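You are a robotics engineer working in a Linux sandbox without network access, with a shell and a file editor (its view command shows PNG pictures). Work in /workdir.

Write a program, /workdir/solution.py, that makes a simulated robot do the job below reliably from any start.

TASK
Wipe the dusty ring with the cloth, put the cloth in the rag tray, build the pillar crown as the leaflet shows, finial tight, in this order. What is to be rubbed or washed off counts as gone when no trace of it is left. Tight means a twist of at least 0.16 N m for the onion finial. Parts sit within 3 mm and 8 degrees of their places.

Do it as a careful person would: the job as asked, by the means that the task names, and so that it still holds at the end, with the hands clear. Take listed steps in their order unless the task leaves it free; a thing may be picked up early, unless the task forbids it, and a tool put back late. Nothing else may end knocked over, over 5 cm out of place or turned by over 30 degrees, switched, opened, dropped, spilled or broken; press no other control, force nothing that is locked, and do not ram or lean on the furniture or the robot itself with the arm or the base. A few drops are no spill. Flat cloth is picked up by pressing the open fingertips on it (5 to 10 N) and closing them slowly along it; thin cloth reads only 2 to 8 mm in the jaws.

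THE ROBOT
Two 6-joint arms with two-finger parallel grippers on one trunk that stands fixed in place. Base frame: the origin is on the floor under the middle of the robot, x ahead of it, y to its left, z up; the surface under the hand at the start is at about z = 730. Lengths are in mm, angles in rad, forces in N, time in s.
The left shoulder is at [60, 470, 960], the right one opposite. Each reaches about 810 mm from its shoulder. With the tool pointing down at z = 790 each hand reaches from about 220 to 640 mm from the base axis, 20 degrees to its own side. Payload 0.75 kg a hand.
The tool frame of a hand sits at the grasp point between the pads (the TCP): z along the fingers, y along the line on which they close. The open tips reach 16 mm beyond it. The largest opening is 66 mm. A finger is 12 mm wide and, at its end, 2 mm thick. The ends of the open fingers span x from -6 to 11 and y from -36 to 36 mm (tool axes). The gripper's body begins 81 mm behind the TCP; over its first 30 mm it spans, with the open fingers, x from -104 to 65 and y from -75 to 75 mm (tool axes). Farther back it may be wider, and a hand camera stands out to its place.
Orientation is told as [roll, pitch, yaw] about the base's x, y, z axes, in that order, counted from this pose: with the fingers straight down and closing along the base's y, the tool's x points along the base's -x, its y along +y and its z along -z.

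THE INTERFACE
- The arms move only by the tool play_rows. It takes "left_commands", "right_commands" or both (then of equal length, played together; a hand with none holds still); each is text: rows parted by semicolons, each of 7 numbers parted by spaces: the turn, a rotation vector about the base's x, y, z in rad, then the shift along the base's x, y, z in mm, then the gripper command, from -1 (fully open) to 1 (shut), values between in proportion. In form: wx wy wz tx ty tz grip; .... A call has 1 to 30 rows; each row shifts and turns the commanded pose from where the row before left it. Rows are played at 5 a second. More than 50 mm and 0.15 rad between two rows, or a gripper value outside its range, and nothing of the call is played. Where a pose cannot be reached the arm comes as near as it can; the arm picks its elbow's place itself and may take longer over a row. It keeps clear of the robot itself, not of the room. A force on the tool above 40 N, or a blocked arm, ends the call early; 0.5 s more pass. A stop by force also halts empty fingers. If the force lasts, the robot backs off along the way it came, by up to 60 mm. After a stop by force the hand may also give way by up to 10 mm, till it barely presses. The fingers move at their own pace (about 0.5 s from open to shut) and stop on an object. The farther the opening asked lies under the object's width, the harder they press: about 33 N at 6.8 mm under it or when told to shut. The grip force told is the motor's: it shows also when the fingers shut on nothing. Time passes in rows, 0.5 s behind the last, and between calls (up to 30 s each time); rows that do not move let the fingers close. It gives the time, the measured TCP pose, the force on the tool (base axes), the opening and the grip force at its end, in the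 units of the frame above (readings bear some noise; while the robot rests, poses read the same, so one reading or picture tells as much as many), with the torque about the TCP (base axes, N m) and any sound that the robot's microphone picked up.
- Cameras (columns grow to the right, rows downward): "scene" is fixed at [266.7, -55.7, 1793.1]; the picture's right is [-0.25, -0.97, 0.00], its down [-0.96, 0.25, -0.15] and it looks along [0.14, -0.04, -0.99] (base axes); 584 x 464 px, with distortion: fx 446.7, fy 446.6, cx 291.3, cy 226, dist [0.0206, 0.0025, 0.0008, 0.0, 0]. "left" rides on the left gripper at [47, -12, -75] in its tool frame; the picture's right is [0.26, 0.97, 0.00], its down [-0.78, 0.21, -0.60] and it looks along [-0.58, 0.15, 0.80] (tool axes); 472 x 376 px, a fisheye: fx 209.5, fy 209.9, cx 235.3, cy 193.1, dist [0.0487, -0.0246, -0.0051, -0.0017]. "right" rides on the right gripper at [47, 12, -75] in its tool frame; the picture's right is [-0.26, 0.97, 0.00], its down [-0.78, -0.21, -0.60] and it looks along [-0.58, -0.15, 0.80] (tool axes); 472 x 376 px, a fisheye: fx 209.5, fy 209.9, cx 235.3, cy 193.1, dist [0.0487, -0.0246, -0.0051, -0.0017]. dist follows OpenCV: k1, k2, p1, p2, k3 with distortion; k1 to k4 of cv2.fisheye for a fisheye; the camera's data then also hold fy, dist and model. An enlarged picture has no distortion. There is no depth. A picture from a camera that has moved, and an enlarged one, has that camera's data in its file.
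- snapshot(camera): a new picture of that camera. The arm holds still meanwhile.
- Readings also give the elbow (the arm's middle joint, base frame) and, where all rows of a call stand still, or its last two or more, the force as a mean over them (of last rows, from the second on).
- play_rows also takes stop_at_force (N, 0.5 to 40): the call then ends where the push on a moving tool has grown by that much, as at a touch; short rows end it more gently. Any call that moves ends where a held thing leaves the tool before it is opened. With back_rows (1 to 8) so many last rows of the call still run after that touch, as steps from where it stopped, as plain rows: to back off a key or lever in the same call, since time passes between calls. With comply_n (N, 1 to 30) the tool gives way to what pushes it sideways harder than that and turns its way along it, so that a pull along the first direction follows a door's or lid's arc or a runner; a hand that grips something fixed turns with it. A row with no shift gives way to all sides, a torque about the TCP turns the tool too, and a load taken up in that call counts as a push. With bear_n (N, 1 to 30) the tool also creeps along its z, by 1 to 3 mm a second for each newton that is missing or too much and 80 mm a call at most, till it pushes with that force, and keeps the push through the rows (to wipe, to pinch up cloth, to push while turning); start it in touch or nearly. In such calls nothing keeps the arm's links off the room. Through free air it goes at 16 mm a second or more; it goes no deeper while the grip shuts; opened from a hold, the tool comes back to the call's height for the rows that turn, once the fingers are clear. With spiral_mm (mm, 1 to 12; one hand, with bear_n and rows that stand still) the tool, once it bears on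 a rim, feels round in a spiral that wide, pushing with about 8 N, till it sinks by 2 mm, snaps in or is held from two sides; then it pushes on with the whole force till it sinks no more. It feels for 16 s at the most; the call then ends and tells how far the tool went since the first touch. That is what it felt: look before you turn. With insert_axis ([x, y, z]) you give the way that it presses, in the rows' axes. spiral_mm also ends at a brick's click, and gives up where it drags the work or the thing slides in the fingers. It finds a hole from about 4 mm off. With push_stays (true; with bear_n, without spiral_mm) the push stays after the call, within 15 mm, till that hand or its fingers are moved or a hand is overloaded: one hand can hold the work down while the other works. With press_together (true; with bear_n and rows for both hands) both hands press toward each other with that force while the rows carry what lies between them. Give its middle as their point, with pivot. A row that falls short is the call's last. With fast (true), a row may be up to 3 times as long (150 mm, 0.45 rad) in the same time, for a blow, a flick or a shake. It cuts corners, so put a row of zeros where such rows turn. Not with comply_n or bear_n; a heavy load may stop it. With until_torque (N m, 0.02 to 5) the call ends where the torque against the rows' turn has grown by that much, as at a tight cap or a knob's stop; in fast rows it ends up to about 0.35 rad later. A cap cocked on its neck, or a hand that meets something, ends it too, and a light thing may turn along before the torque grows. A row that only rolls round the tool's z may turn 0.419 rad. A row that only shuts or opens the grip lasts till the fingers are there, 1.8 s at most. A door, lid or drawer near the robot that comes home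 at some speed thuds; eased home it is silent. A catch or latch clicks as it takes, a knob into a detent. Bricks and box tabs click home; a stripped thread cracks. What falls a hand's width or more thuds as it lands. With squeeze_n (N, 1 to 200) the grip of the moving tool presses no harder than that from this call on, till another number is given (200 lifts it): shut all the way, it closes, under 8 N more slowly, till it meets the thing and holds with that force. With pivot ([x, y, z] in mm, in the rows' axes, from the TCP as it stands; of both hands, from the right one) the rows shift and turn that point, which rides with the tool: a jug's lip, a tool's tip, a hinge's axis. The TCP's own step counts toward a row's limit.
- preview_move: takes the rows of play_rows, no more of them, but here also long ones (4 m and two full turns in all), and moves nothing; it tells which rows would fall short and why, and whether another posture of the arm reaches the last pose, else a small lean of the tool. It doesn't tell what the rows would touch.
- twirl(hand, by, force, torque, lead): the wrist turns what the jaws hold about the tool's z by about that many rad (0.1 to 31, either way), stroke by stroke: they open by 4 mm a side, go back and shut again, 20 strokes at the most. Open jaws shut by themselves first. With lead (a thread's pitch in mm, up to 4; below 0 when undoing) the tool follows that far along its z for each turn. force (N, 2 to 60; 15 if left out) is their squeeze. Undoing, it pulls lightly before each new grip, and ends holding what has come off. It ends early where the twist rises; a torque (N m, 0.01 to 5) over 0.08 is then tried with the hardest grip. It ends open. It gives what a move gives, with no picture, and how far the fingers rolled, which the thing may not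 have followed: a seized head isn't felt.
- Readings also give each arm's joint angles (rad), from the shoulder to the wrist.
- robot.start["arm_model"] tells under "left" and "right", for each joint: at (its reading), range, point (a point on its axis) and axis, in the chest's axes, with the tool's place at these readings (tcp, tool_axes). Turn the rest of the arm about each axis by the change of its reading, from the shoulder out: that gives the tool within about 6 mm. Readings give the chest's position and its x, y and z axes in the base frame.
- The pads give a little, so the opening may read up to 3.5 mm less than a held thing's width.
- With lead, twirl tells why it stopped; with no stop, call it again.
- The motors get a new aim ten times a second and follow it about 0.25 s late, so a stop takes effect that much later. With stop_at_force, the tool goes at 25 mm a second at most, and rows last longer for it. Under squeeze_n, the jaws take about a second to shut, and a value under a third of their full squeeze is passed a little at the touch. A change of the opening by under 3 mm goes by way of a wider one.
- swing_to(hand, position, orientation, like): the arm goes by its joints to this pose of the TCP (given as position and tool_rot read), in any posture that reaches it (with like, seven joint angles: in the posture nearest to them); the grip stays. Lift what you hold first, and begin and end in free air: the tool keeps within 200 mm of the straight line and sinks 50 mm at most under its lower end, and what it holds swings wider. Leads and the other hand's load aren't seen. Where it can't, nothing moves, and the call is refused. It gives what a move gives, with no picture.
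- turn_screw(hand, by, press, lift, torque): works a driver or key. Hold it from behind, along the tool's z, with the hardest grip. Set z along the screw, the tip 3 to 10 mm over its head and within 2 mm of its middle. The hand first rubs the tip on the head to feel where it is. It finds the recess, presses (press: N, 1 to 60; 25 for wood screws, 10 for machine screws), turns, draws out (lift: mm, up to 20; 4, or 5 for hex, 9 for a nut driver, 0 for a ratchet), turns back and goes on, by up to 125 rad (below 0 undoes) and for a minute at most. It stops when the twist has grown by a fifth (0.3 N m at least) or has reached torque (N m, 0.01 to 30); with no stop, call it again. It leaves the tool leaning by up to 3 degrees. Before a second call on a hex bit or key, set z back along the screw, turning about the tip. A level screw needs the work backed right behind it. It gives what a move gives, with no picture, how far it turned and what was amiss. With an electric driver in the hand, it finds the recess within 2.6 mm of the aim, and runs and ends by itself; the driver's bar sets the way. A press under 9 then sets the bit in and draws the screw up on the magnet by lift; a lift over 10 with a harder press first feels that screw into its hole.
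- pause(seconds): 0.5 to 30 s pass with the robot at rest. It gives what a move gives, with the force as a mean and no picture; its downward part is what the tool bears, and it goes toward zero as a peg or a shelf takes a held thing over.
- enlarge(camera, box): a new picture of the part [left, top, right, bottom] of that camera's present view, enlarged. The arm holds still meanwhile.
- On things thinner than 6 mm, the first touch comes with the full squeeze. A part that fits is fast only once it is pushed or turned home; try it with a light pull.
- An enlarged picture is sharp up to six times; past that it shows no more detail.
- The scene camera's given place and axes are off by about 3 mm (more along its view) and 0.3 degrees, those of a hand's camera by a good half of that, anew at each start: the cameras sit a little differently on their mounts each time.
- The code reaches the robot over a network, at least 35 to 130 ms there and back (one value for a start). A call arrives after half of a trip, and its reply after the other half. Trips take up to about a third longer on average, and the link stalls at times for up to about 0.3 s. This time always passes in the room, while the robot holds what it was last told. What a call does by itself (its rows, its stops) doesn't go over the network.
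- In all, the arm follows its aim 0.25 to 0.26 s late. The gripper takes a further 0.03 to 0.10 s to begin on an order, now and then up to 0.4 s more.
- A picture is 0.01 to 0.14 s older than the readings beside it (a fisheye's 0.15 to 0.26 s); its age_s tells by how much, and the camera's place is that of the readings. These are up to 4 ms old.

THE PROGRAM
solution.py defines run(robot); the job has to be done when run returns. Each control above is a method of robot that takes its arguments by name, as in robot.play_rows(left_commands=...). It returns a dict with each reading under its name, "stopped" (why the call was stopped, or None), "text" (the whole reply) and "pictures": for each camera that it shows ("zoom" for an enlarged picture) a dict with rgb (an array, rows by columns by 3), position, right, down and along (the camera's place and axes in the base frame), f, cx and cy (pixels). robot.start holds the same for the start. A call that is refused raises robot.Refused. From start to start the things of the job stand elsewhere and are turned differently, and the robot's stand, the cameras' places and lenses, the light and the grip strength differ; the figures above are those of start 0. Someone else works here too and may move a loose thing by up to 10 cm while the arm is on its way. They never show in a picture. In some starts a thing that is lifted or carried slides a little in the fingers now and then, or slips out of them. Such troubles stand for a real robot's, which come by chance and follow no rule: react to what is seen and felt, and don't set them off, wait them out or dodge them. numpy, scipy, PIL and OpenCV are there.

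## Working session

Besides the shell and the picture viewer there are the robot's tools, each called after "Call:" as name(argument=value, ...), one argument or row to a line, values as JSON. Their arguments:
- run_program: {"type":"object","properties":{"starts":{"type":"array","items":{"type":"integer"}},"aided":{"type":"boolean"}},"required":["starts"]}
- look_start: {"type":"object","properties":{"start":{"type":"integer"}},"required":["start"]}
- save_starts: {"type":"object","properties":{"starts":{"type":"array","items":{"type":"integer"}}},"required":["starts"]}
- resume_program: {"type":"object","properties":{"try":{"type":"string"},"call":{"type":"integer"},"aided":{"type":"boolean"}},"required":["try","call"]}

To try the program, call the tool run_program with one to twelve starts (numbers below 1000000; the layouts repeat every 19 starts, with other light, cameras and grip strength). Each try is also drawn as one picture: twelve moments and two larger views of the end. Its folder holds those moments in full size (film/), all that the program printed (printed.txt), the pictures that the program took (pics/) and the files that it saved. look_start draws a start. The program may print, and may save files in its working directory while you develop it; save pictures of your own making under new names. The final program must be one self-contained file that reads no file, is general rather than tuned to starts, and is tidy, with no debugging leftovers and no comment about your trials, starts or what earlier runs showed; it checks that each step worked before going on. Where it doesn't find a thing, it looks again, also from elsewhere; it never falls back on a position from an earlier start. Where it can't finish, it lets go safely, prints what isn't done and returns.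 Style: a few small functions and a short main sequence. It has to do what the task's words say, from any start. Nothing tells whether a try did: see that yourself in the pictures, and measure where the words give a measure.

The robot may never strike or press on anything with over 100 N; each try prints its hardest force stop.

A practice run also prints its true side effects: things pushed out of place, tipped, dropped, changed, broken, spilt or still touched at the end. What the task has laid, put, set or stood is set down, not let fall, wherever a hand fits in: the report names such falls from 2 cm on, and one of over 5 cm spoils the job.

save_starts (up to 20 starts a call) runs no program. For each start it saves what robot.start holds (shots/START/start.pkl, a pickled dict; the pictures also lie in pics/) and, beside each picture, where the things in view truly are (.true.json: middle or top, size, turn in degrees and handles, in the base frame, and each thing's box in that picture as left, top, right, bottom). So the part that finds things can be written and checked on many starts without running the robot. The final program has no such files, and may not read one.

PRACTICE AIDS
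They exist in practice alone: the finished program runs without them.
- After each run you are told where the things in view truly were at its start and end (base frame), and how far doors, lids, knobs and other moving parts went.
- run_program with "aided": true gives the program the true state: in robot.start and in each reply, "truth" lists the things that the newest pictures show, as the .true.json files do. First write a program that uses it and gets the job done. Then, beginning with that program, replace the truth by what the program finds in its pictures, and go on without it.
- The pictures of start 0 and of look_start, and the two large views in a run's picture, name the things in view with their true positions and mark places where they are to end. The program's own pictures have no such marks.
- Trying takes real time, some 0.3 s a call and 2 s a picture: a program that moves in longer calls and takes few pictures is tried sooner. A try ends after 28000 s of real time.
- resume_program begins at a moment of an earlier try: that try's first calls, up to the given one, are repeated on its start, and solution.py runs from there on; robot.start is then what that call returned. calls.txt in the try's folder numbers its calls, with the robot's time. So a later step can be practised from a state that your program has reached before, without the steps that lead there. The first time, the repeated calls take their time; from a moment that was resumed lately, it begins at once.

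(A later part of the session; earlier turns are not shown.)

```bash
cd /workdir && cat src/f_plan*; grep -h "RESULT\|FAILED\|BOUND" runs/049_*/log.txt | grep -v "down (0, '') up (0, '')" | cut -c1-180 | tail -40; cat /tmp/mc_1*.txt | cut -c1-150 | tail -80
```

```text
# ---------------------------------------------------------------- finding room for the hands

Stance = namedtuple('Stance', 'cost arm hold rotation')


def cost_of(plan):
    return plan[0]


def walls(block, parts):
    """The tray or the plate as obstacles: whole, or only its rim where one of these parts has fallen on it."""
    if not any(part.lost and not part.holder and gap_to(block, part.block().centre) < 20 for part in parts):
        return [block]
    return [Block(block.centre + heading(np.degrees(block.yaw) + a) * block.size[0] / 2, (0, block.size[0]),
                  block.yaw + np.radians(a), 0, block.top - 3) for a in range(0, 360, 90)]


def obstacles(bench, skip=(), pillar=True):
    behind = bench.board.centre + EX * (BOARD_SIZE[1] / 2 + 200)
    leaflet = [Block(behind + EX * back, (400, 2000), 0, 0, top) for back, top in ((25, 800), (45, 900), (75, 1000))]
    trunk = Block(np.zeros(3), (400, 1400), 0, 0, 845)
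    parts = [part.block() for part in bench.loose() if part not in skip]
    built = [*walls(bench.plate, skip), *bench.column()] * pillar
    return [block for block in (trunk, *leaflet, *walls(bench.tray, skip), bench.cloth, *built, *parts) if block]


def clearance(blocks, points):
    return min(np.maximum(gap_to(block, points), points[:, 2] - block.top).min() for block in blocks)


def strain(q):
    """How near a posture is to the arm's limits; infinite beyond them."""
    if q is None:
        return np.inf
    span = (UPPER_ARM + FOREARM) * np.cos((q[2] - ELBOW_BEND) / 2)
    if span > 580 or q[2] > 2.9 or not 0.33 < q[4] < 2.1 or abs(q[3]) > 2.5 or abs(q[5]) > 2.9:
        return np.inf
    return (max(span - 510, 0) / 25) ** 2 + (max(0.65 - q[4], 0) / 0.2) ** 2 + (q[3] / 1.1) ** 2 + (q[5] / 2) ** 2


def ideal_hold(pinch, tilt):
    """The pose, in the tool's axes, of a part pinched at that height by fingers that lean by tilt against its axis."""
    R = tool(0, tilt).T
    return (PINCH if tilt else UP * 4) - R[:, 2] * pinch, R


def opening_for(part):
    return min(2 * part.solid.radius + 18, WIDE_OPEN)


def aim(stance, pose):
    """The tool's pose, turned about as in a stance, with which the held part has that pose."""
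    R = align(stance.rotation @ stance.hold[1][:, 2], pose[1][:, 2]) @ stance.rotation
    return pose[0] - R @ stance.hold[0], R


def best_stance(bench, arm, pose, holds, opening, blocks, shift=UP * 50, yaws=range(0, 360, 10), back=0):
    """The easiest way for a hand to be at a part that has this pose, to go on by shift, and to draw back."""
    best, hand = Stance(np.inf, arm, None, None), np.vstack(fingers(opening) + PALM)
    for rank, hold in enumerate(holds):
        for yaw in np.radians(yaws):
            p, R = compose((pose[0], pose[1] @ turn(UP * yaw)), invert(hold))
            q = arm.solve(p, R)
            cost = 0.3 * rank + max(strain(q), strain(arm.solve(p + shift, R)))
            if cost < best.cost:
                points = arm.body(q, hand)
                room = clearance(blocks, np.vstack([points, points + shift / 2, points + shift - level(R[:, 2]) * back]))
                if room > 5 and clearance([bench.board], points) > 0 and points[:, 2].min() > TABLE:
                    best = min(best, Stance(cost + (max(20 - room, 0) / 6) ** 2, arm, hold, R), key=cost_of)
    return best


def grasp_for(bench, arm, part, tilts, pose=None):
    holds = [ideal_hold(part.solid.pinch, tilt) for tilt in tilts]
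    return best_stance(bench, arm, pose or part.pose, holds, opening_for(part), obstacles(bench, [part]))


def any_grasps(bench, part):
    """The stances in which either hand could take a part to carry it."""
    tilts = (5, 20, 35, 50) + (70, 90) * int(part.pose[1][2, 2] < 0.8)
    return [grasp_for(bench, arm, part, [tilt]) for arm in bench.arms for tilt in tilts]


def easiest_grasp(bench, part):
    return min(grasp.cost for grasp in any_grasps(bench, part))


def travel(bench, arm, goal):
    """Take an arm to a posture, arching over whatever stands between."""
    blocks = obstacles(bench) + [bench.board._replace(radius=300)]
    hand = np.vstack(fingers(max(arm.opening, arm.width)) + PALM + bench.load(arm))

    def room(path):
        return np.array([clearance(blocks, arm.body(q, hand)) for q in path])

    def shortfall(path):
        gone = np.cumsum(norm(np.diff([arm.pose(q)[0] for q in [arm.q, *path]], axis=0)))
        ends = room([arm.q, goal]) - 2
        needed = np.minimum(25, np.minimum(ends[0] + 0.2 * gone, ends[1] + 0.2 * (gone[-1] - gone)))
        return max(0, (needed - room(path)).max())

    def route(lift, step=1):
        stops = [arm.q, *(raised(arm, q, lift) for q in (arm.q, goal)), goal]
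        return [q for a, b in zip(stops, stops[1:]) if norm(a - b) > 1e-3 for q in arm.joint_path(a, b, step)] or [goal]

    arm.follow(route(min((0, 840, 880, 920, 960, 1000, 1050), key=lambda lift: shortfall(route(lift, 0.4)))))


def raised(arm, q, height):
    """A posture with the tool above its place at q, at least at that height, drawn in where the arm is too short."""
    p, R = arm.pose(q)
    if p[2] >= height:
        return q
    inward = unit(level(arm.shoulder - p))
    postures = [arm.solve(level(p, height) + inward * d, R) for d in (0, 15, 30, 50, -30)]
    return next((found for found in postures if strain(found) < max(strain(q) + 1, 6)), q - np.eye(6)[1] * (height - p[2]) / 500)


def take_turn(bench, arm):
    """Clear the way for one arm by parking the other."""
    for other in bench.arms:
        if other is not arm and np.abs(other.q - PARK).max() > 0.1:
            travel(bench, other, PARK)
 290   558 BOUND h 62.7 lean(tool) [-0.   1.5 -0.1] E [ 0.4 -1.2 -1.1 -0.2 -0.3 -0.1] w 52.0 true [(827.0, 0)] [0]
 299   573 RESULT globe 9 90 soft felt True lag 0 down None up (0, '')
 238   487 BOUND h 129.9 lean(tool) [-0.9 22.1  0. ] E [ 1.2 -1.6 -1.4  0.2  0.3  0.1] w 49.6 true [(891.0, 23)] [0]
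 243   499 BOUND h 126.3 lean(tool) [-0.7 14.1 -0.6] E [-0.5 -0.  -1.3  0.1 -0.2  0.1] w 48.8 true [(889.0, 14)] [0]
 255   522 RESULT globe 7 90 soft felt True lag 0 down (2, 'ease') up (0, '')
 337   767 FAILED no way to move the globe
 114   244 FAILED the first band has shifted in the fingers
 143   323 BOUND h 61.1 lean(tool) [-0.3 12.9  0.8] E [-0.5 -1.6  0.8 -0.1 -0.4 -0.1] w 34.8 true [(813.0, 6)] [0]
 151   339 RESULT first band 7 90 soft felt True lag 0 down (0, '') up (1, 'ease')
 259   549 BOUND h 122.8 lean(tool) [-0.2  7.   0.2] E [ 0.6 -2.1 -1.5  0.1  0.5  0.1] w 52.8 true [(885.0, 7)] [0]
 271   572 RESULT globe 3 90 soft felt True lag 0 down (1, 'ease') up (0, '')
 321   662 BOUND h 39.2 lean(tool) [-1.4  0.2  1.5] E [ 0.2 -1.6 -0.8 -0.3  0.3 -0.4] w 50.6 true [(800.0, 3)] [1]
 327   679 RESULT globe 9 180 hard felt True lag 1 down (0, '') up (1, 'plain')
 109   218 BOUND h 120.5 lean(tool) [-0.1  9.2  0.4] E [-0.1 -2.3  1.6 -0.2 -0.2 -0.1] w 34.8 true [(870.0, 9)] [0]
 118   235 RESULT first band 7 90 soft felt True lag 0 down (1, 'twist') up (0, '')
 191   366 BOUND h 47.5 lean(tool) [ 1.2 10.6 -1.3] E [ 0.7 -1.   1.3 -0.1 -0.3 -0.1] w 35.1 true [(799.0, 7)] [0]
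 199   381 RESULT first band 3 270 hard felt True lag 1 down (0, '') up (1, 'ease')
 307   597 BOUND h 25.0 lean(tool) [ 1.3  1.2 -1.1] E [-0.2 -2.2  0.6 -0.1  0.3 -0. ] w 49.5 true [(787.0, 2)] [0]
 313   614 RESULT globe 7 270 hard felt True lag 59 down (0, '') up (1, 'twist')
 330   638 BOUND h 37.4 lean(tool) [ 0.4  1.2 -0.3] E [ 0.6 -1.4  0.1  0.1 -0.   0.1] w 49.5 true [(800.0, 2)] [0]
 335   650 RESULT globe 7 270 hard felt True lag 4 down (0, '') up (1, 'twist')
 106   237 BOUND h 94.7 lean(tool) [-0.8 -0.3  0.7] E [-0.5 -0.7 -1.9 -0.   0.5  0. ] w 28.7 true [(879.0, 31)] [0]
 110   246 BOUND h 93.8 lean(tool) [-0.6 -1.5  0.6] E [-0.3 -0.7 -1.8 -0.1  0.5 -0.1] w 28.0 true [(879.0, 32)] [0]
 115   257 FAILED stopped in row 5 (left hand): the held thing left the tool; the commanded pose is now the measured one
 130   323 BOUND h 71.8 lean(tool) [ 0.7 -0.2 -0.6] E [ 0.   0.  -1.2  0.1  0.5  0. ] w 23.8 true [(878.0, 28)] [0]
 133   333 BOUND h 72.4 lean(tool) [ 0.9 -1.5 -0.7] E [ 0.4 -0.9  0.4  0.1  0.5  0.1] w 23.7 true [(879.0, 27)] [0]
 137   342 BOUND h 73.1 lean(tool) [ 0.8 -1.1 -0.7] E [ 0.1 -1.2 -1.7 -0.1 -0.3 -0.1] w 23.7 true [(880.0, 27)] [0]
 142   352 FAILED stopped in row 5 (left hand): the held thing left the tool; the commanded pose is now the measured one
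 334   783 BOUND h 131.0 lean(tool) [ 0.6 18.8 -0.8] E [ 0.2 -0.3 -1.8  0.1  0.5  0.1] w 31.7 true [(762.0, 0), (879.0, 27)] [0]
 339   792 BOUND h 137.7 lean(tool) [-0.  15.5 -0.3] E [-0.2 -0.5 -0.9  0.1 -0.3  0. ] w 29.9 true [(762.0, 0), (879.0, 33)] [0]
 350   811 BOUND h 79.5 lean(tool) [  1.  -27.6  -1. ] E [ 0.  -0.8 -2.2  0.1 -0.4  0. ] w 29.3 true [(762.0, 0), (809.0, 3)] [0]
 355   822 BOUND h 57.8 lean(tool) [ 0.4 -1.5 -0.5] E [-0.4 -2.4 -0.5  0.3 -0.5  0.2] w 28.7 true [(762.0, 0), (801.0, 1)] [0]
 360   827 BOUND h 57.2 lean(tool) [ 0.3  3.2 -0.5] E [ 0.7 -1.3 -2.   0.2  0.2  0.1] w 28.4 true [(762.0, 0), (801.0, 1)] [0]
 368   836 BOUND h 61.5 lean(tool) [-0.1  0.3  0.1] E [ 0.3 -1.  -0.8  0.1 -0.1  0.1] w 27.6 true [(762.0, 0), (799.0, 0)] [0]
 374   850 RESULT first band 7 90 soft felt True lag 0 down None up (0, '')
 540  1214 FAILED no way to move the first band
 128   249 BOUND h 54.1 lean(tool) [-0.4  9.6  0.7] E [-0.2 -1.2 -0.1 -0.1 -0.4 -0.1] w 35.0 true [(804.0, 7)] [0]
 134   262 RESULT first band 5 180 hard felt True lag 4 down (0, '') up (1, 'plain')
 151   297 FAILED stopped in row 6 (left hand): the force on the tool passed its limit at 40 N (the readings are from after the stop); the commanded pose is now the measured one
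 306   629 FAILED the pillar is out of reach
1002 t 496 calls 256 cpu 105 relays 0 troubles 0 low {}
1003 t 504 calls 270 cpu 53 relays 1 troubles 0 low {}
1004 t 509 calls 272 cpu 67 relays 1 troubles 0 low {}
1005 t 563 calls 299 cpu 118 relays 2 troubles 0 low {}
1006 t 526 calls 273 cpu 56 relays 1 troubles 0 low {}
1007 t 573 calls 303 cpu 358 relays 2 troubles 0 low {}
1008 t 563 calls 300 cpu 395 relays 2 troubles 0 low {}
Gave up, as no way to move the first band. Not done: fit the first band, fit the globe, fit the second band, fit the bright ring, screw on the finial.
1009 t 231 calls 118 cpu 130 relays 6 troubles 5 low {}
1010 t 506 calls 270 cpu 48 relays 1 troubles 0 low {}
1011 t 509 calls 272 cpu 44 relays 1 troubles 0 low {}
1012 t 528 calls 277 cpu 45 relays 1 troubles 0 low {}
Gave up, as no way to move the first band. Not done: fit the first band, fit the globe, fit the second band, fit the bright ring, screw on the finial.
1013 t 232 calls 118 cpu 227 relays 6 troubles 5 low {}
1014 t 512 calls 272 cpu 52 relays 1 troubles 0 low {}
1015 t 516 calls 273 cpu 55 relays 1 troubles 0 low {}
1016 t 524 calls 275 cpu 266 relays 1 troubles 0 low {}
1017 t 513 calls 273 cpu 177 relays 1 troubles 0 low {}
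1018 t 516 calls 271 cpu 59 relays 1 troubles 0 low {}
1019 t 596 calls 318 cpu 241 relays 3 troubles 0 low {}
1020 t 498 calls 263 cpu 105 relays 0 troubles 0 low {}
1021 t 528 calls 274 cpu 103 relays 1 troubles 0 low {}
1022 t 510 calls 271 cpu 84 relays 1 troubles 0 low {}
Gave up, as no way to move the globe. Not done: fit the globe, fit the second band, fit the bright ring, screw on the finial.
1023 t 266 calls 141 cpu 186 relays 6 troubles 5 low {}
1024 t 515 calls 272 cpu 101 relays 1 troubles 0 low {}
1025 t 515 calls 274 cpu 69 relays 1 troubles 0 low {}
1026 t 502 calls 270 cpu 74 relays 1 troubles 0 low {}
1027 t 523 calls 275 cpu 67 relays 1 troubles 0 low {}
1028 t 492 calls 265 cpu 72 relays 1 troubles 0 low {}
1029 t 527 calls 277 cpu 86 relays 1 troubles 0 low {}
1030 t 517 calls 274 cpu 79 relays 1 troubles 0 low {}
1031 t 534 calls 291 cpu 169 relays 2 troubles 0 low {}
1032 t 477 calls 253 cpu 109 relays 0 troubles 0 low {}
1033 t 502 calls 270 cpu 131 relays 1 troubles 0 low {}
1034 t 523 calls 276 cpu 106 relays 1 troubles 0 low {}
1035 t 517 calls 272 cpu 115 relays 1 troubles 0 low {}
1036 t 516 calls 274 cpu 114 relays 1 troubles 0 low {}
1037 t 516 calls 274 cpu 63 relays 1 troubles 0 low {}
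1038 t 496 calls 268 cpu 67 relays 1 troubles 0 low {}
1039 t 536 calls 279 cpu 78 relays 1 troubles 0 low {}
1040 t 538 calls 276 cpu 88 relays 1 troubles 0 low {}
1041 t 517 calls 274 cpu 81 relays 1 troubles 0 low {}
1042 t 584 calls 304 cpu 154 relays 2 troubles 0 low {}
1043 t 513 calls 271 cpu 52 relays 1 troubles 0 low {}
1044 t 504 calls 269 cpu 63 relays 1 troubles 0 low {}
1045 t 533 calls 278 cpu 85 relays 1 troubles 0 low {}
1046 t 532 calls 276 cpu 83 relays 1 troubles 0 low {}
1047 t 532 calls 275 cpu 52 relays 1 troubles 0 low {}
1048 t 540 calls 280 cpu 51 relays 1 troubles 0 low {}
1049 t 572 calls 302 cpu 74 relays 2 troubles 0 low {}
Gave up, as no way to move the bright ring. Not done: fit the bright ring, screw on the finial.
1050 t 347 calls 191 cpu 141 relays 6 troubles 5 low {}
1051 t 523 calls 268 cpu 52 relays 1 troubles 0 low {}
1052 t 509 calls 271 cpu 52 relays 1 troubles 0 low {}
1053 t 500 calls 266 cpu 55 relays 1 troubles 0 low {}
Gave up, as no way to move the first band. Not done: fit the first band, fit the globe, fit the second band, fit the bright ring, screw on the finial.
1054 t 227 calls 117 cpu 72 relays 6 troubles 5 low {}
1055 t 539 calls 277 cpu 51 relays 1 troubles 0 low {}
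1056 t 521 calls 276 cpu 54 relays 1 troubles 0 low {}
1057 t 519 calls 274 cpu 45 relays 1 troubles 0 low {}
1058 t 547 calls 286 cpu 119 relays 1 troubles 0 low {}
1059 t 510 calls 271 cpu 56 relays 1 troubles 0 low {}
1060 t 511 calls 273 cpu 50 relays 1 troubles 0 low {}
1061 t 512 calls 269 cpu 61 relays 1 troubles 0 low {}
Gave up, as no way to move the dusty ring. Not done: wipe the dusty ring, put the cloth in the tray, fit the dusty ring, fit the first band, fit the g
1062 t 83 calls 53 cpu 59 relays 6 troubles 5 low {}
1063 t 548 calls 291 cpu 72 relays 2 troubles 0 low {}
1064 t 543 calls 284 cpu 64 relays 1 troubles 0 low {}
1065 t 528 calls 276 cpu 74 relays 1 troubles 0 low {}
1066 t 516 calls 272 cpu 67 relays 1 troubles 0 low {}
1067 t 489 calls 262 cpu 69 relays 1 troubles 0 low {}
Gave up, as the left hand cannot reach [574. 211. 942.]. Not done: screw on the finial.
1068 t 635 calls 366 cpu 103 relays 1 troubles 5 low {}
```

```bash
cd /workdir && cat src/e_survey* && sed -n 1,75p src/d_solid*
```

```text
# ---------------------------------------------------------------- the bench and what is on it

PARK = np.array([-0.7, -0.3, 2.0, 0, 1.4, 0])
LOOKOUTS = np.array([[0.15, -0.4, 2.28, 0.86, 0.74, 1.74], [0.59, -0.22, 2.06, 0.0, 1.13, 0.24],
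                     [0.23, 0.42, 1.43, 0.91, 1.7, -0.19], [0.69, 0.36, 1.26, 0.0, 1.49, -2.1],
                     [1.3, 0.38, 1.42, -1.09, 1.3, -1.07]])
BOARD_COLOUR = np.array([0.855, 1, 0.835])
CELL = 2.5
MAP = np.stack(np.meshgrid(np.arange(120, 800, CELL), np.arange(-700, 700, CELL), [0.0], indexing='ij'), -1)[:, :, 0]
Block = namedtuple('Block', 'centre size yaw radius top')


def gap_to(block, points):
    """Level distance of points from a rounded block, negative inside."""
    d = np.abs(((points - block.centre) @ turn(UP * block.yaw))[..., :2]) - np.array(block.size) / 2
    return norm(np.maximum(d, 0)) + np.minimum(d.max(-1), 0) - block.radius


def box_corners(block, bottom):
    flat = corners(level(block.centre), np.add(block.size, 2 * block.radius), block.yaw)
    return np.vstack([flat + UP * bottom, flat + UP * block.top])


class Part:
    """A piece of the crown. Its pose is in the base frame, or in the tool frame of its holder."""

    def __init__(self, name, *shapes, tilts=(45, 41, 50)):
        self.name, self.shapes = name, shapes  # the way up that the leaflet shows, then the other
        self.solid = shapes[0]  # the way up that it is
        self.tilts = tilts  # the leans of the fingers against its axis with which it can be fitted
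        self.pose = self.holder = None
        self.fitted = self.lost = False

    def held_well(self):
        return min(self.tilts) - 5 < angle(self.pose[1][:, 2], -UP) < max(self.tilts) + 7

    def note(self, sighting):
        (p, R), self.solid = sighting.pose, sighting.solid
        floor = TABLE if p[2] < TABLE + 6 else BOARD if p[2] < BOARD + 7 else p[2]
        self.pose = upright(p, floor) if R[2, 2] > 0.99 else (p, R)

    def block(self):
        p, R = self.pose
        lean = norm(R[:2, 2])
        top = max(p[2], p[2] + R[2, 2] * self.solid.height) + lean * self.solid.radius
        return Block(p + R[:, 2] * self.solid.height / 2, (0, 0), 0, self.solid.radius + lean * self.solid.height / 2, top)


class Bench:
    """The robot's arms and all that it knows of the table."""

    def __init__(self, robot):
        self.robot = robot
        self.left, self.right = self.arms = Arm(robot, 'left'), Arm(robot, 'right')
        self.rings = [Part('dusty ring', WIDE_RING, WIDE_CUP), Part('first band', BAND), Part('globe', GLOBE),
                      Part('second band', BAND), Part('bright ring', NARROW_CUP, NARROW_RING)]
        self.rings[-1].solid = NARROW_RING
        self.finial = Part('finial', FINIAL, tilts=(0,))
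        self.parts = self.rings + [self.finial]
        self.board = self.tray = self.plate = self.cloth = self.cloth_holder = self.cloth_home = None
        self.scene_pose = self.scene_gains = None
        self.wiped = self.stowed = False

    def loose(self):
        return [part for part in self.parts if part.pose and not part.holder]

    def missing(self):
        return [part for part in self.parts if not part.pose and not part.fitted]

    def load(self, arm):
        """Points round what a hand holds, in its tool axes."""
        cloth = [cuboid((-85, 85), (-35, 35), (0, 70))] * (self.cloth_holder is arm)
        return cloth + [place_points(part.pose, part.solid.hull) for part in self.parts if part.holder is arm]

    def stack_height(self):
        return COLLAR + sum(part.solid.height for part in self.rings if part.fitted)

    def column(self):
        """The pillar, and what sits on it."""
        blocks, top = [Block(self.plate.centre, (0, 0), 0, 12.5, BOARD + STUD_TOP)], BOARD + COLLAR
        for part in self.parts:
            if part.fitted:
                top += part.solid.height
                blocks.append(blocks[0]._replace(radius=part.solid.radius, top=top))
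        return blocks

    def stack(self, bare=False):
        """The pillar with the rings on it, or only its bare length, as one solid whose heights count from the board."""
        section, z = [], COLLAR
        for part in self.rings:
            if part.fitted:
                section += [(r, z + h) for r, h in part.solid.profile()]
                z += part.solid.height
        z = min(z, PILLAR_TOP - 2.5)
        section = [] if bare else [(r, h) for r, h in section if h <= z or r > 20]
        section += [(12.5, z), (12.5, PILLAR_TOP - 2.1), (10.4, PILLAR_TOP), (3.9, PILLAR_TOP), (3.9, STUD_TOP - 1.5), (2.9, STUD_TOP)]
        return Solid([(0, section[0][1]), *section, (0, STUD_TOP)], 0, 0.8)

    def surface(self, place):
        return BOARD if gap_to(self.board, place) < 15 else TABLE

    def move_plate(self, place):
        self.plate = self.plate._replace(centre=level(place))

    def zoom(self, views, place, radius):
        place = level(place, BOARD + 15)
        view = min(views, key=lambda v: norm(level(v.eye - place)) + 1000 * (not v.shows(v.project(place))))
        return view.enlarge(self.robot, place + grid(radius - 5, radius - 5, EX, EY))


def overhead(views, z):
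    """The map of the table in the colours of the nearest view that shows each place at height z; black if none does."""
    colours, nearest = np.zeros(MAP.shape), np.full(MAP.shape[:2], np.inf)
    for view in views:
        u, distance = view.project(MAP + UP * z), norm(MAP - level(view.eye))
        better = view.shows(u) & (distance < nearest)
        colours[better], nearest[better] = sample(view.smooth, u[better]) * 300 / view.exposure(), distance[better]
    return colours


def tint(colours, a, b):
    return (colours[..., a] - colours[..., b]) / (colours.sum(-1) + 40)


def disc(diameter):
    return cv2.getStructuringElement(cv2.MORPH_ELLIPSE, (int(diameter / CELL) | 1,) * 2)


def best_cover(votes, size, yaws, top):
    """The mean vote under the best placed rectangle of that size on the map, and the rectangle."""
    around, found = grid(norm(size) // (2 * CELL) * CELL, CELL, EY, EX), []
    for yaw in np.radians(yaws):
        inside = np.float32(gap_to(Block(np.zeros(3), size, yaw, 0, top), around) < 0).reshape(int(len(around) ** 0.5), -1)
        cover = cv2.filter2D(np.float32(votes), -1, inside / inside.sum(), borderType=cv2.BORDER_CONSTANT)
        cover = cv2.GaussianBlur(cover, (0, 0), 2)
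        found.append((cover.max(), Block(MAP.reshape(-1, 3)[cover.argmax()], size, yaw, 0, top)))
    return max(found, key=lambda f: f[0])


def white_balance(view):
    """The gains that undo a camera's colour cast, judged by the board: the greenest thing on the table."""
    colours = overhead([view], BOARD)
    colours = colours[colours.min(-1) > 0]
    greens = np.minimum(tint(colours, 1, 0), tint(colours, 1, 2))
    gains = BOARD_COLOUR / np.median(colours[greens >= np.percentile(greens, 88)], 0)
    return gains / gains.min()


def find_board(bench, picture):
    """Fit the board's outline; its known size also corrects the scene camera's pose."""
    bench.scene_gains = white_balance(View(picture))
    scene = View(picture, gains=bench.scene_gains)
    colours = overhead([scene], BOARD)
    rough = best_cover(1.0 * (tint(colours, 1, 0) > 0.015) - (tint(colours, 0, 1) > 0.04), BOARD_SIZE, range(70, 111, 2), BOARD)[1]

    def camera(x):
        return scene.eye + x[3:6], turn(x[6:]) @ scene.axes

    def pixels(x, view, points):
        return view.project(level(rough.centre + x[:3], BOARD) + points @ turn(UP * (rough.yaw + x[2])).T, camera(x))

    x, share = match([scene], lambda x, view: polygon(corners(np.zeros(3), BOARD_SIZE, 0), 60), pixels,
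                     [20, 20, 0.05, 1, 1, 4, 0.003, 0.003, 0.001], [12, 8, 4, 2, 2], View.board_edges)
    if share > 0.25:
        bench.board = Block(level(rough.centre + x[:3]), BOARD_SIZE, rough.yaw + x[2], 0, BOARD)
        bench.scene_pose = camera(x)


def pale_cells(bench, colours):
    """The cells of the map, short of the leaflet, that are as pale as the cloth."""
    outside = gap_to(bench.board, MAP)
    near = (outside < 350) & (np.abs(MAP[..., 0] - bench.board.centre[0]) < BOARD_SIZE[1] / 2 + 20)
    wood = np.median(colours[near & (outside > 0) & (outside < 200) & (tint(colours, 0, 2) > 0.08)], 0)
    pale = np.uint8(near & (colours[..., 2] > 1.3 * wood[2]) & (colours[..., 0] > 0.9 * wood[0]))
    return cv2.morphologyEx(cv2.morphologyEx(pale, cv2.MORPH_CLOSE, disc(25)), cv2.MORPH_OPEN, disc(30))


def find_tray(bench, views):
    colours = overhead(views, BOARD + 20)
    yellow, green = tint(colours, 1, 2) > 0.14, tint(colours, 1, 0) > 0.015
    share, tray = best_cover(np.maximum(yellow, 0.5 * pale_cells(bench, colours)) - green, TRAY_SIZE, range(0, 90, 2), BOARD + 25)
    return tray if share > 0.55 else None


def find_cloth(bench, views):
    labels = cv2.connectedComponents(pale_cells(bench, overhead(views, BOARD + 10)))[1]
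    patch = MAP[labels == 1 + np.bincount(labels.ravel(), minlength=2)[1:].argmax()]
    if len(patch) * CELL ** 2 < 5500:
        return None
    _, size, degrees = cv2.minAreaRect(np.float32(patch[:, :2]))
    return Block(patch.mean(0), size, np.radians(degrees), 0, bench.surface(patch.mean(0)) + 35)


def find_plate(bench, views):
    colours = overhead(views, BOARD + 10)
    grey = (tint(colours, 1, 0) < 0.015) & (tint(colours, 0, 2) < 0.11) & (colours.sum(-1) > 0) & (gap_to(bench.board, MAP) < 0)
    rough = best_cover(grey, PLATE_SIZE, range(0, 90, 10), BOARD + 10)[1].centre
    view, shifts = bench.zoom(views, rough, 115), grid(30, 1.5, EX, EY)

    def rim(yaw):
        return polygon(corners(level(rough, BOARD + 9), np.subtract(PLATE_SIZE, 2), yaw), 16)

    pillar = posed_outline(bench.stack(), upright(rough), view.eye)
    yaws = np.radians(np.arange(0, 90, 2))
    scores = np.array([evidence(view, *rim(yaw), shifts)[0] for yaw in yaws]) + evidence(view, *pillar, shifts)[0]
    yaw, shift = np.unravel_index(scores.argmax(), scores.shape)
    return Block(rough + shifts[shift], PLATE_SIZE, yaws[yaw], 0, BOARD + 10) if scores.max() > 12 else None


def odd_spots(bench, views, count):
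    """Places on and beside the board that have neither its colour nor the table's."""
    colours = overhead(views, BOARD + 15)
    outside, warmth = gap_to(bench.board, MAP), tint(colours, 0, 2)
    near = (colours.sum(-1) > 0) & (outside < 130) & (np.abs(MAP[..., 0] - bench.board.centre[0]) < BOARD_SIZE[1] / 2 - 4)
    wooden = np.abs(warmth - np.median(warmth[near & (outside > 20)])) < 0.06
    odd, spots = near & (tint(colours, 1, 0) < 0.015) & ~(wooden & (outside > -12)), []
    while len(spots) < count:
        cover = cv2.GaussianBlur(cv2.filter2D(np.float32(odd), -1, np.float32(disc(42)) / disc(42).sum()), (0, 0), 3)
        if cover.max() < 0.16:
            break
        spots.append(MAP.reshape(-1, 3)[cover.argmax()])
        odd &= norm(MAP - spots[-1]) > 46
    return spots


def rest_poses(solid, place, step, floor):
    """The ways in which a part may stand near a place: on a step, on the floor beside it, or tilted over its edge."""
    outside = gap_to(step, place)
    poses = [upright(place, z) for z, fits in ((step.top, outside < 15), (floor, outside > 5)) if fits]
    if -15 < outside < 45:
        outward = unit(np.array([gap_to(step, place + d) - outside for d in np.eye(3)]))
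        poses += [(level(place, floor + solid.radius * np.sin(a)), turn(np.cross(UP, outward) * a)) for a in (0.28, 0.42)]
    return poses


def lying_poses(solid, place, floor):
    """The ways in which a part may lie on its side at a place."""
    poses = []
    for tilt in np.radians(LYING_TILTS.get(solid, [])):
        z = floor + (solid.section @ [np.sin(tilt), -np.cos(tilt)]).max()
        turns = [turn(UP * yaw) @ turn(EY * tilt) for yaw in np.radians(range(0, 360, 15))]
        poses += [(level(place - R[:, 2] * solid.height / 2, z), R) for R in turns]
    return poses


def fit_part(bench, view, part, spot, any_way=False):
    """The best Sighting of a part at a spot; one that was lost may be upside down."""
    found, lean = [], 0.1 if any_way else 0.03
    for solid in part.shapes if part.lost else [part.solid]:
        guesses = rest_poses(solid, spot, bench.board, TABLE)
        if any_way:
            guesses += rest_poses(solid, spot, bench.plate, BOARD) + lying_poses(solid, spot, bench.surface(spot))
        found.append(locate(view, solid, guesses, grid(24, 1.2, EX, EY), [2, 2, 1, lean, lean, lean], tries=2 + any_way))
    return max(found, key=lambda f: f.score)


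def finish_of(view, pose):
    """What the part at a pose seems to be covered with: brass, dust or bare steel."""
    rim = np.array([heading(a) * 16 + UP * 18 for a in range(0, 360, 15)])
    colours = sample(view.smooth, view.project(place_points(pose, rim)))
    if np.median(tint(colours, 0, 2)) > 0.17:
        return 'brass'
    return 'dust' if np.median(colours.sum(1)) > 1.35 * view.exposure() else 'steel'


def find_parts(bench, views, parts):
    """Tell parts apart by fitting each one's shape at each odd spot."""
    finishes = {BAND: 'brass', WIDE_RING: 'steel' if bench.wiped else 'dust'}
    sightings, merits = [], []
    for spot in odd_spots(bench, views, len(parts) + 3) if parts else ():
        view = bench.zoom(views, spot, 85)
        fits = [fit_part(bench, view, part, spot) for part in parts]
        finish = finish_of(view, max(fits, key=lambda fit: fit.quality).pose)
        sightings.append(fits)
        merits.append([fit.quality - 0.12 * (finish != finishes.get(fit.solid, 'steel')) for fit in fits])
    if merits:
        for i, j in zip(*linear_sum_assignment(np.maximum(merits, 0.2), maximize=True)):
            if merits[i][j] > 0.25:
                parts[j].note(sightings[i][j])


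def calibrate(bench, arm):
    """Find the arm's joint offsets and its camera's seat and colour cast from pictures of the board."""
    arm.swing(LOOKOUTS[0])
    arm.gains = white_balance(arm.look())
    readings, rim = {}, polygon(box_corners(bench.board, BOARD)[:4], 40)
    spread = np.r_[[0.04] * 6, [6.0] * 3, [1.0] * 3, [0.003] * 3, 3.0]
    for aside in np.outer([0, -0.12], np.eye(6)[0]):
        for q in [*LOOKOUTS, overview(arm)]:
            arm.swing(q + aside)
            readings[arm.look()] = arm.q
        arm.swing(PARK)
        errors, share = match(list(readings), lambda x, view: rim,
                              lambda x, view, points: view.project(points, arm.camera(readings[view], x)),
                              spread, [40, 30, 20, 10, 5, 3, 2], View.board_edges)
        if share > 0.3:
            arm.errors = errors
            return
    raise Trouble('the %s camera does not make out the board' % arm.side)


def overview(arm, x=380, y=170):
    """A posture from which the hand's camera sees its side of the table."""
    return arm.solve(np.array([x, y * arm.sign, 1080]), tool(0, 0))


def past_hand(bench, arm):
    """The hand camera's view without the fingers and what they hold."""
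    view = arm.look()
    for points in fingers(arm.width) + bench.load(arm):
        view.hide(place_points(arm.pose(), points), 2)
    return view


def viewpoints(bench):
    """Views of the whole table, from one place after another."""
    for spot in ((380, 170), None, (440, 330), (320, 130)):
        for arm in bench.arms:
            arm.opening = 0
            arm.swing(overview(arm, *spot) if spot else PARK)
        if spot:
            yield [past_hand(bench, arm) for arm in bench.arms]
        else:
            yield [View(bench.robot.snapshot(camera='scene')['pictures']['scene'], bench.scene_pose, gains=bench.scene_gains)]


def mask(views, *blocks):
    for view in views:
        for block in filter(None, blocks):
            view.hide(box_corners(block._replace(radius=block.radius + 4), BOARD))


def survey(bench):
    """Find everything on the table anew; a part that stays out of sight is left without a pose."""
    tray = cloth = plate = None
    for part in bench.missing():
        part.lost = bench.plate is not None
    for part in bench.loose():
        part.pose = None
    for views in viewpoints(bench):
        tray, cloth = tray or find_tray(bench, views), cloth or find_cloth(bench, views)
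        mask(views, tray, cloth)
        plate = plate or find_plate(bench, views)
        if tray and plate and (cloth or bench.cloth_holder or bench.stowed):
            bench.tray, bench.cloth, bench.plate = tray, cloth, plate
            mask(views, plate, *bench.column(), *(part.block() for part in bench.loose()))
            find_parts(bench, views, bench.missing())
            if not bench.missing():
                return
    if not (plate and bench.plate is plate):
        raise Trouble('the tray, the cloth or the pillar is not in sight')


# ---------------------------------------------------------------- turned parts

Sighting = namedtuple('Sighting', 'score quality pose solid')


class Solid:
    """A turned body: its half section as counter-clockwise (radius, height) corners, and the height to pinch it at.

    A corner shows as a rim where the cosine between its two faces is under crease.
    """

    def __init__(self, section, pinch, crease):
        self.section, self.pinch, self.crease = np.array(section, float), pinch, crease
        self.radius, self.height = self.section.max(0)
        self.inside = np.zeros((int(self.height * 5) + 12, int(self.radius * 5) + 12), np.uint8)
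        cv2.fillPoly(self.inside, [np.rint(self.section * 5 + [0, 5]).astype(np.int32)], 1)
        self.hull = np.array([heading(a) * self.radius + UP * z for a in range(0, 360, 30) for z in (0, self.height)])
        self.bore = min(z for r, z in section if r < 14)  # the height at which its hole begins

    def upside_down(self):
        return Solid((self.section * [1, -1] + [0, self.height])[::-1], self.height - 4, self.crease)

    def profile(self):
        """The corners of the outer side, from the bottom up."""
        heights = self.section[:, 1]
        first, last = (np.argmax(self.section[:, 0] * (heights == z)) for z in (0, self.height))
        return np.roll(self.section, -first, 0)[:(last - first) % len(heights) + 1]

    def outline(self, eye):
        """Points and tangents of the rims and the silhouette seen from eye, in the body's own axes."""
        start, side = self.section, np.roll(self.section, -1, 0) - self.section
        normal = unit(side)[:, ::-1] * [1, -1]
        # A face at the angle a from the eye's side looks toward the eye where swing * cos(a) + bias > 0.
        swing = normal[:, 0] * norm(eye[:2])
        bias = normal[:, 1] * eye[2] - (normal * start).sum(1)
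        curves = []
        for i, (r, z) in enumerate(start):
            a = np.linspace(-np.pi, np.pi, int(r * 2.2), endpoint=False)
            if normal[i] @ normal[i - 1] > self.crease:
                a = a[(swing[i] * np.cos(a) + bias[i]) * (swing[i - 1] * np.cos(a) + bias[i - 1]) < 0]
            curves += [(r, z, b, 0, 0, 1, *unit(normal[i] + normal[i - 1])) for b in a]
            if abs(bias[i]) < abs(swing[i]) and r + side[i, 0] / 2 > 1:
                a, count = np.arccos(-bias[i] / swing[i]), int(norm(side[i]) / 2.5 + 0.7)
                curves += [(*(start[i] + side[i] * (k + 0.5) / count), b, *unit(side[i]), 0, *normal[i])
                           for k in range(count) for b in (a, -a)]
        r, z, a, dr, dz, da, nr, nz = np.array(curves).T
        c, s = np.cos(a + np.arctan2(eye[1], eye[0])), np.sin(a + np.arctan2(eye[1], eye[0]))
        points, tangents = np.c_[r * c, r * s, z], np.c_[dr * c - da * s, dr * s + da * c, dz]
        clear = points + 0.4 * np.c_[nr * c, nr * s, nz]
        rays = clear[:, None] + np.arange(0.6, 65, 0.6)[:, None] * unit(eye - points)[:, None]
        cell = np.clip(np.rint(np.stack([rays[..., 2] + 1, norm(rays[..., :2])], -1) * 5), 0, np.array(self.inside.shape) - 1)
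        seen = ~self.inside[cell[..., 0].astype(int), cell[..., 1].astype(int)].any(1)
        return points[seen], tangents[seen]


def arc(radius, height, first, last, count):
    a = np.radians(np.linspace(first, last, count))
    return list(np.round(np.c_[radius * np.cos(a), height + radius * np.sin(a)], 1))


def stepped_ring(a, b, c, sheet=0.7):
    outer = [(a, 0), (a, 12.1), (b, 12.1), (b, 18.2), (c, 18.2), (c, 24), (13.1, 24)]
    return Solid([(a - sheet, 0), *outer, (13.1, 24 - sheet), *np.subtract(outer[-2:0:-1], sheet)], 10, 0.5)


def mirrored(half, height, pinch, crease):
    """A ring with a chamfered bore whose upper half mirrors the lower one."""
    half = [(13.05, 0.8), (13.85, 0), *half]
    return Solid(half + [(r, height - z) for r, z in half[::-1] if z < height / 2], pinch, crease)


WIDE_RING, NARROW_RING = stepped_ring(30.05, 25.6, 21.5), stepped_ring(24.9, 22.5, 19.8)
WIDE_CUP, NARROW_CUP = WIDE_RING.upside_down(), NARROW_RING.upside_down()
```

```bash
cd /workdir && cat dev/mock.py dev/harness.py dev/z8.py dev/mk.sh dev/final.sh; cat /tmp/mc_run.sh
```

```text
# offline mock: python3 dev/mock.py layouts...   (runs solution.py's run() with ideal motion and stubbed vision)
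import sys,os,pickle,json,time,shutil
sys.argv,ARGS=sys.argv[:1],sys.argv[1:]
exec(open('/workdir/dev/truebench.py').read().split("if __name__")[0])
_tb=true_bench
TB={int(s):_tb(int(s)) for s in ARGS}
src=open(os.environ.get('SOL','/workdir/solution.py')).read().replace('# ---- dev harness','exec(STUBS)\n# ---- dev harness')
STUBS='''
COMPLIANCE=COMPLIANCE*0
def shoulder_load(q): return 0
def locate(view,solid,guesses,*a,**k): return Sighting(50,.5,guesses[0],solid)
def refine(view,solid,pose,*a,**k): return Sighting(50,.5,pose,solid)
def calibrate(b,a): a.swing(PARK)
def find_board(b,v): M.b=b; b.board=Block(*M.T.board)
def survey(b):
    for a in b.arms: a.opening=0; a.swing(overview(a))
    if b.plate is None:
        b.tray,b.plate,b.cloth=[Block(*x) for x in (M.T.tray,M.T.plate,M.T.cloth)]
        for p,t in zip(b.parts,M.T.parts): p.pose=t.pose
def find_tray(b,v): return b.tray
def find_cloth(b,v): return b.cloth or b.tray
def sheen(r): return .3
_V=View.__init__; _C={}
def _vi(self,picture,pose=None,camera='scene',gains=1):
    if not _C: _V(self,picture,pose,camera); _C.update(vars(self))
    vars(self).update(_C); self.covers=[]; self.camera=camera; self.clear=self.clear.copy()
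    if pose: self.eye,self.axes=pose
View.__init__=_vi
'''
class Mock:
    Refused=RuntimeError
    def __init__(s,n):
        s.start=Fake(n%19).start; s.T=TB[n]; s.t=0; s.b=None; s.A={a.side:a for a in s.T.arms}; s.w={'left':66.,'right':66.}
        s.cmd={k:a.forward(a.q) for k,a in s.A.items()}; s.q={k:a.q for k,a in s.A.items()}; s.low=[]; s.holding={}
    def reply(s):
        o={'t':s.t,'stopped':None,'text':'','pictures':{}}
        for k,a in s.A.items(): o.update({k+'_joint angles':np.insert(s.q[k],2,0),k+'_position':a.forward(s.q[k])[0],k+'_width':s.w[k],k+'_wrist_force':[0,0,-22*getattr(s,'pull',0)],k+'_ft_torque':[0,0,.35],k+'_finger_force':30})
        return o
    def snapshot(s,camera): return {'pictures':{camera:s.start['pictures'][camera]}}
    def enlarge(s,camera,box): assert box[2]>box[0] and box[3]>box[1]; return {'pictures':{'zoom':s.start['pictures']['scene']}}
    def twirl(s,hand,**k): s.t+=20; s.w[hand]=50; return dict(s.reply(),text='the twist rose',stopped='twist')
    def pause(s,seconds): s.t+=seconds; return s.reply()
    def play_rows(s,**k):
        side='left' if 'left_commands' in k else 'right'; a=s.A[side]; arm=getattr(s.b,side); b=s.b
        rows=np.array([r.split() for r in k[side+'_commands'].split(';')],float); assert 1<=len(rows)<=30; s.t+=len(rows)*.2+.6
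        s.pull=getattr(s,'caught',0)
        s.caught=bool(k.get('until_torque') and k.get('bear_n'))
        for r in rows:
            assert norm(r[3:6])<=50 and (norm(r[:3])<=.15) and -1<=r[6]<=1,r
            s.cmd[side]=s.cmd[side][0]+r[3:6],turn(r[:3])@s.cmd[side][1]
            q=a.solve(*s.cmd[side]); assert q is not None,('unreachable',s.cmd[side][0])
            if q[4]<.25 or abs(q[3])>3 or abs(q[5])>3: s.low.append((len(G['RB'][0].log),'wrist',round(q[4],2)))
            if b.plate:
                pts=arm.body(q,np.vstack(G['fingers'](s.w[side])+G['PALM']+b.load(arm)))
                room=G['clearance']([x for x in G['obstacles'](b,pillar=False)[:4]],pts)
                other=b.arms[side=='left']; op=other.body(other.q,np.vstack(G['PALM'])); gap=norm(arm.body(q,np.vstack(G['PALM']))[::3,None]-op[::2]).min()
                if room<0 or gap<24: s.low.append((len(G['RB'][0].log),round(room),round(gap)))
        held=[p for p in b.parts if p.holder is arm]
        if k.get('bear_n') and held:
            foot=compose(a.forward(q),held[0].pose)[0]
            floor=BOARD+(b.stack_height() if norm(level(foot-b.plate.centre))<9 else 0)
            s.cmd[side]=s.cmd[side][0]-UP*min(foot[2]-floor,80 if k.get('spiral_mm') else 3.2*len(rows)),s.cmd[side][1]; q=a.solve(*s.cmd[side])
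        s.q[side]=q; w=(1-r[6])*33; p=a.forward(s.q[side])[0]
        if w>=s.w[side] or w>30: s.holding[side]=0
        if w<5 and not s.holding.get(side):
            near=[(norm(p-(compose(x.holder.pose(),x.pose) if x.holder else x.pose)[0]-UP*x.solid.pinch*.5),2*x.solid.radius-4) for x in b.parts if x.pose]
            if b.plate: near+=[(norm(p-level(b.plate.centre,820))+5,24.5)]
            if b.plate and b.finial.fitted: near+=[(norm(p-level(b.plate.centre,912)),40)]
            if b.cloth: near+=[(norm(p-level(b.cloth.centre,760)),2.5)]
            d,ww=min(near+[(45,0)]); s.holding[side]=ww
        s.w[side]=max(w,s.holding.get(side,0))
        if k.get('until_torque'):
            s.n=getattr(s,'n',0)+1
            if s.n>6: return dict(s.reply(),stopped='torque')
        return s.reply()
for n in TB:
    d='/tmp/mock%d'%n; shutil.rmtree(d,ignore_errors=True); os.makedirs(d); os.chdir('/workdir'); M=Mock(n); os.chdir(d)
    G={'STUBS':STUBS,'M':M}; t0=time.time(); exec(compile(src,'/workdir/solution.py','exec'),G); G['_overlay']=lambda *a:0
    G['run'](M); L=open('log.txt').read()
    print(n,'t %.0f calls %d cpu %.0f'%(M.t,len(G['RB'][0].log),time.time()-t0),'relays',L.count('relay'),'troubles',L.count('take_stock'),'low',{k:(r,g) for k,r,g in M.low})
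    if 'Traceback' in L: print(L[L.index('Traceback'):][-500:])
# ---- dev harness
import pickle,time,os,traceback
np.set_printoptions(precision=1,suppress=True,linewidth=200)
class Rec:
    def __init__(s,r): s.r=r; s.Refused=r.Refused; s.start=r.start; s.log=[]; s.t=0; s.truth=[]
    def __getattr__(s,n):
        def f(**k):
            o=getattr(s.r,n)(**k)
            s.log.append((n,k,o)); s.t=o.get('t',s.t)
            if o.get('truth') and n=='snapshot': s.truth=o['truth']
            if o.get('stopped'): say('STOP',o['stopped'])
            for l in o.get('text','').split('\n'):
                if l and n=='play_rows' and not l.startswith(('left','right','chest','t:','stopped')): say('TEXT',l)
            if n in('twirl',): say(k,[l for l in o['text'].split('\n') if not l.startswith(('right_','chest'))])
            return o
        return f
RB=[None]; DEPTH=[0]; T0=time.time()
def say(*a):
    open('log.txt','a').write('%4d %5.0f '%(len(RB[0].log),RB[0].t)+'  '*DEPTH[0]+' '.join(str(x) for x in a)+'\n')
def _overlay(view,solid,pose,tag):
    im=cv2.resize(view.rgb[...,::-1].astype(np.uint8),None,fx=2,fy=2,interpolation=cv2.INTER_CUBIC)
    for u in view.project(posed_outline(solid,pose,view.eye)[0]):
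        if view.shows(u): cv2.circle(im,(int(round(u[0]*2+.5)),int(round(u[1]*2+.5))),1,(255,0,255),-1)
    cv2.imwrite('ov_%03d_%s.jpg'%(len(RB[0].log),tag),im)
_locate=locate
def locate(view,solid,guesses,*a,**k):
    r=_locate(view,solid,guesses,*a,**k)
    if 'tries' not in k:
        tag='r%dh%d'%(solid.radius,solid.height)
        ax=r.pose[1][:,2]
        say('fit',tag,'q%.2f'%r.quality,r.pose[0],'moved',r.pose[0]-guesses[0][0],'lean',np.degrees(ax[:2]),_true(solid,r.pose)); _overlay(view,solid,r.pose,tag)
    return r
def _wrap(name):
    g=globals()[name]
    def f(*a,**k):
        say(name,*[getattr(x,'name',None) or getattr(x,'side',None) or ('cost %.1f %s tilt %.0f az %.0f'%(x.cost,x.arm.side,angle(x.rotation[:,2],-UP),np.degrees(np.arctan2(-x.rotation[1,0],-x.rotation[0,0]))) if isinstance(x,Stance) else x if isinstance(x,(np.ndarray,int,float)) else '') for x in a[1:]]); DEPTH[0]+=1
        try: return g(*a,**k)
        except Trouble as e: say('TROUBLE',e); raise
        finally: DEPTH[0]-=1
    globals()[name]=f
for _n in 'inspect survey calibrate pick set_down relay thread slide_plate wipe pick_cloth stow_cloth flip start_finial tighten take_stock present fit crown lay_cloth withdraw'.split():
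    if _n in globals(): _wrap(_n)
def _wm(name):
    g=getattr(Arm,name)
    def f(self,p,*a,**k):
        n=len(RB[0].log); g(self,p,*a,**k); say(name,self.side[0],p,'err',self.pose()[0]-p,'calls',len(RB[0].log)-n,'E',self.effort,'w',self.width)
    setattr(Arm,name,f)
_wm('move')
def _true(solid,pose):
    c=pose[0]+pose[1][:,2]*(74.5 if solid.height==149 else solid.height/2)
    T=[t for t in RB[0].truth if 'centre' in t and 'size' in t and (solid.height==149)==('plate' in t['name']) and abs(t['size'][2]-solid.height)<3]
    if not T: return ''
    t=min(T,key=lambda t:norm(c-t['centre'])); return 'vs true %s tilt %s'%(c-t['centre'],t.get('tilt'))
def sharpen(robot,view,solid,guesses,spread,frame=np.eye(3),focus=None):
    pose=guesses[0]; view=view.enlarge(robot,place_points(pose,solid.hull if focus is None else focus))
    r=max((refine(view,solid,g,spread,frame,(10,7,5,3,3)) for g in guesses),key=lambda f:f.score); tag='Zr%dh%d'%(solid.radius,solid.height)
    say(' zoom q%.2f'%r.quality,r.pose[0],'moved',r.pose[0]-pose[0],'lean',np.degrees(r.pose[1][:2,2]),_true(solid,r.pose)); _overlay(view,solid,r.pose,tag)
    return r.pose
_press=Arm.press
def _pr(self,*a,**k):
    p=self.pose()[0]; r=_press(self,*a,**k); say('press',a[0],k,'went',self.pose()[0]-p,'E',self.effort,'w',self.width,[l for l in RB[0].log[-1][2]['text'].split('\n') if not l.startswith(('left','right','chest','t:','stopped'))]); return r
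Arm.press=_pr
def dev(robot,main):
    RB[0]=robot=Rec(robot)
    try: main(robot)
    except Trouble as e: print('TROUBLE',e)
    except Exception as e: say(traceback.format_exc()); print('CRASH',repr(e))
    finally: pickle.dump((robot.start,robot.log),open('rec.pkl','wb')); say('end; real %.0f s'%(time.time()-T0))
_run=run
def begin(robot):
    b=Bench(robot); prepare(b); return b
def run(robot): dev(robot,_run)
#!/bin/bash
cat /workdir/src/[a-y]_*.py "$@" > /workdir/solution.py
#!/bin/bash
cat /workdir/src/[a-y]_*.py | grep -v "^ *say(" > /workdir/solution.py
#!/bin/bash
export SOL=/tmp/mock_sol.py OMP_NUM_THREADS=1 OPENBLAS_NUM_THREADS=1
cd /workdir
seq $1 $2 | xargs -P2 -I{} sh -c 'nice timeout 900 python dev/mock.py {} > /tmp/mc_{}.txt 2>&1 || echo {} TIMEOUT >> /tmp/mc_{}.txt; rm -f /tmp/mock{}/rec.pkl'
```

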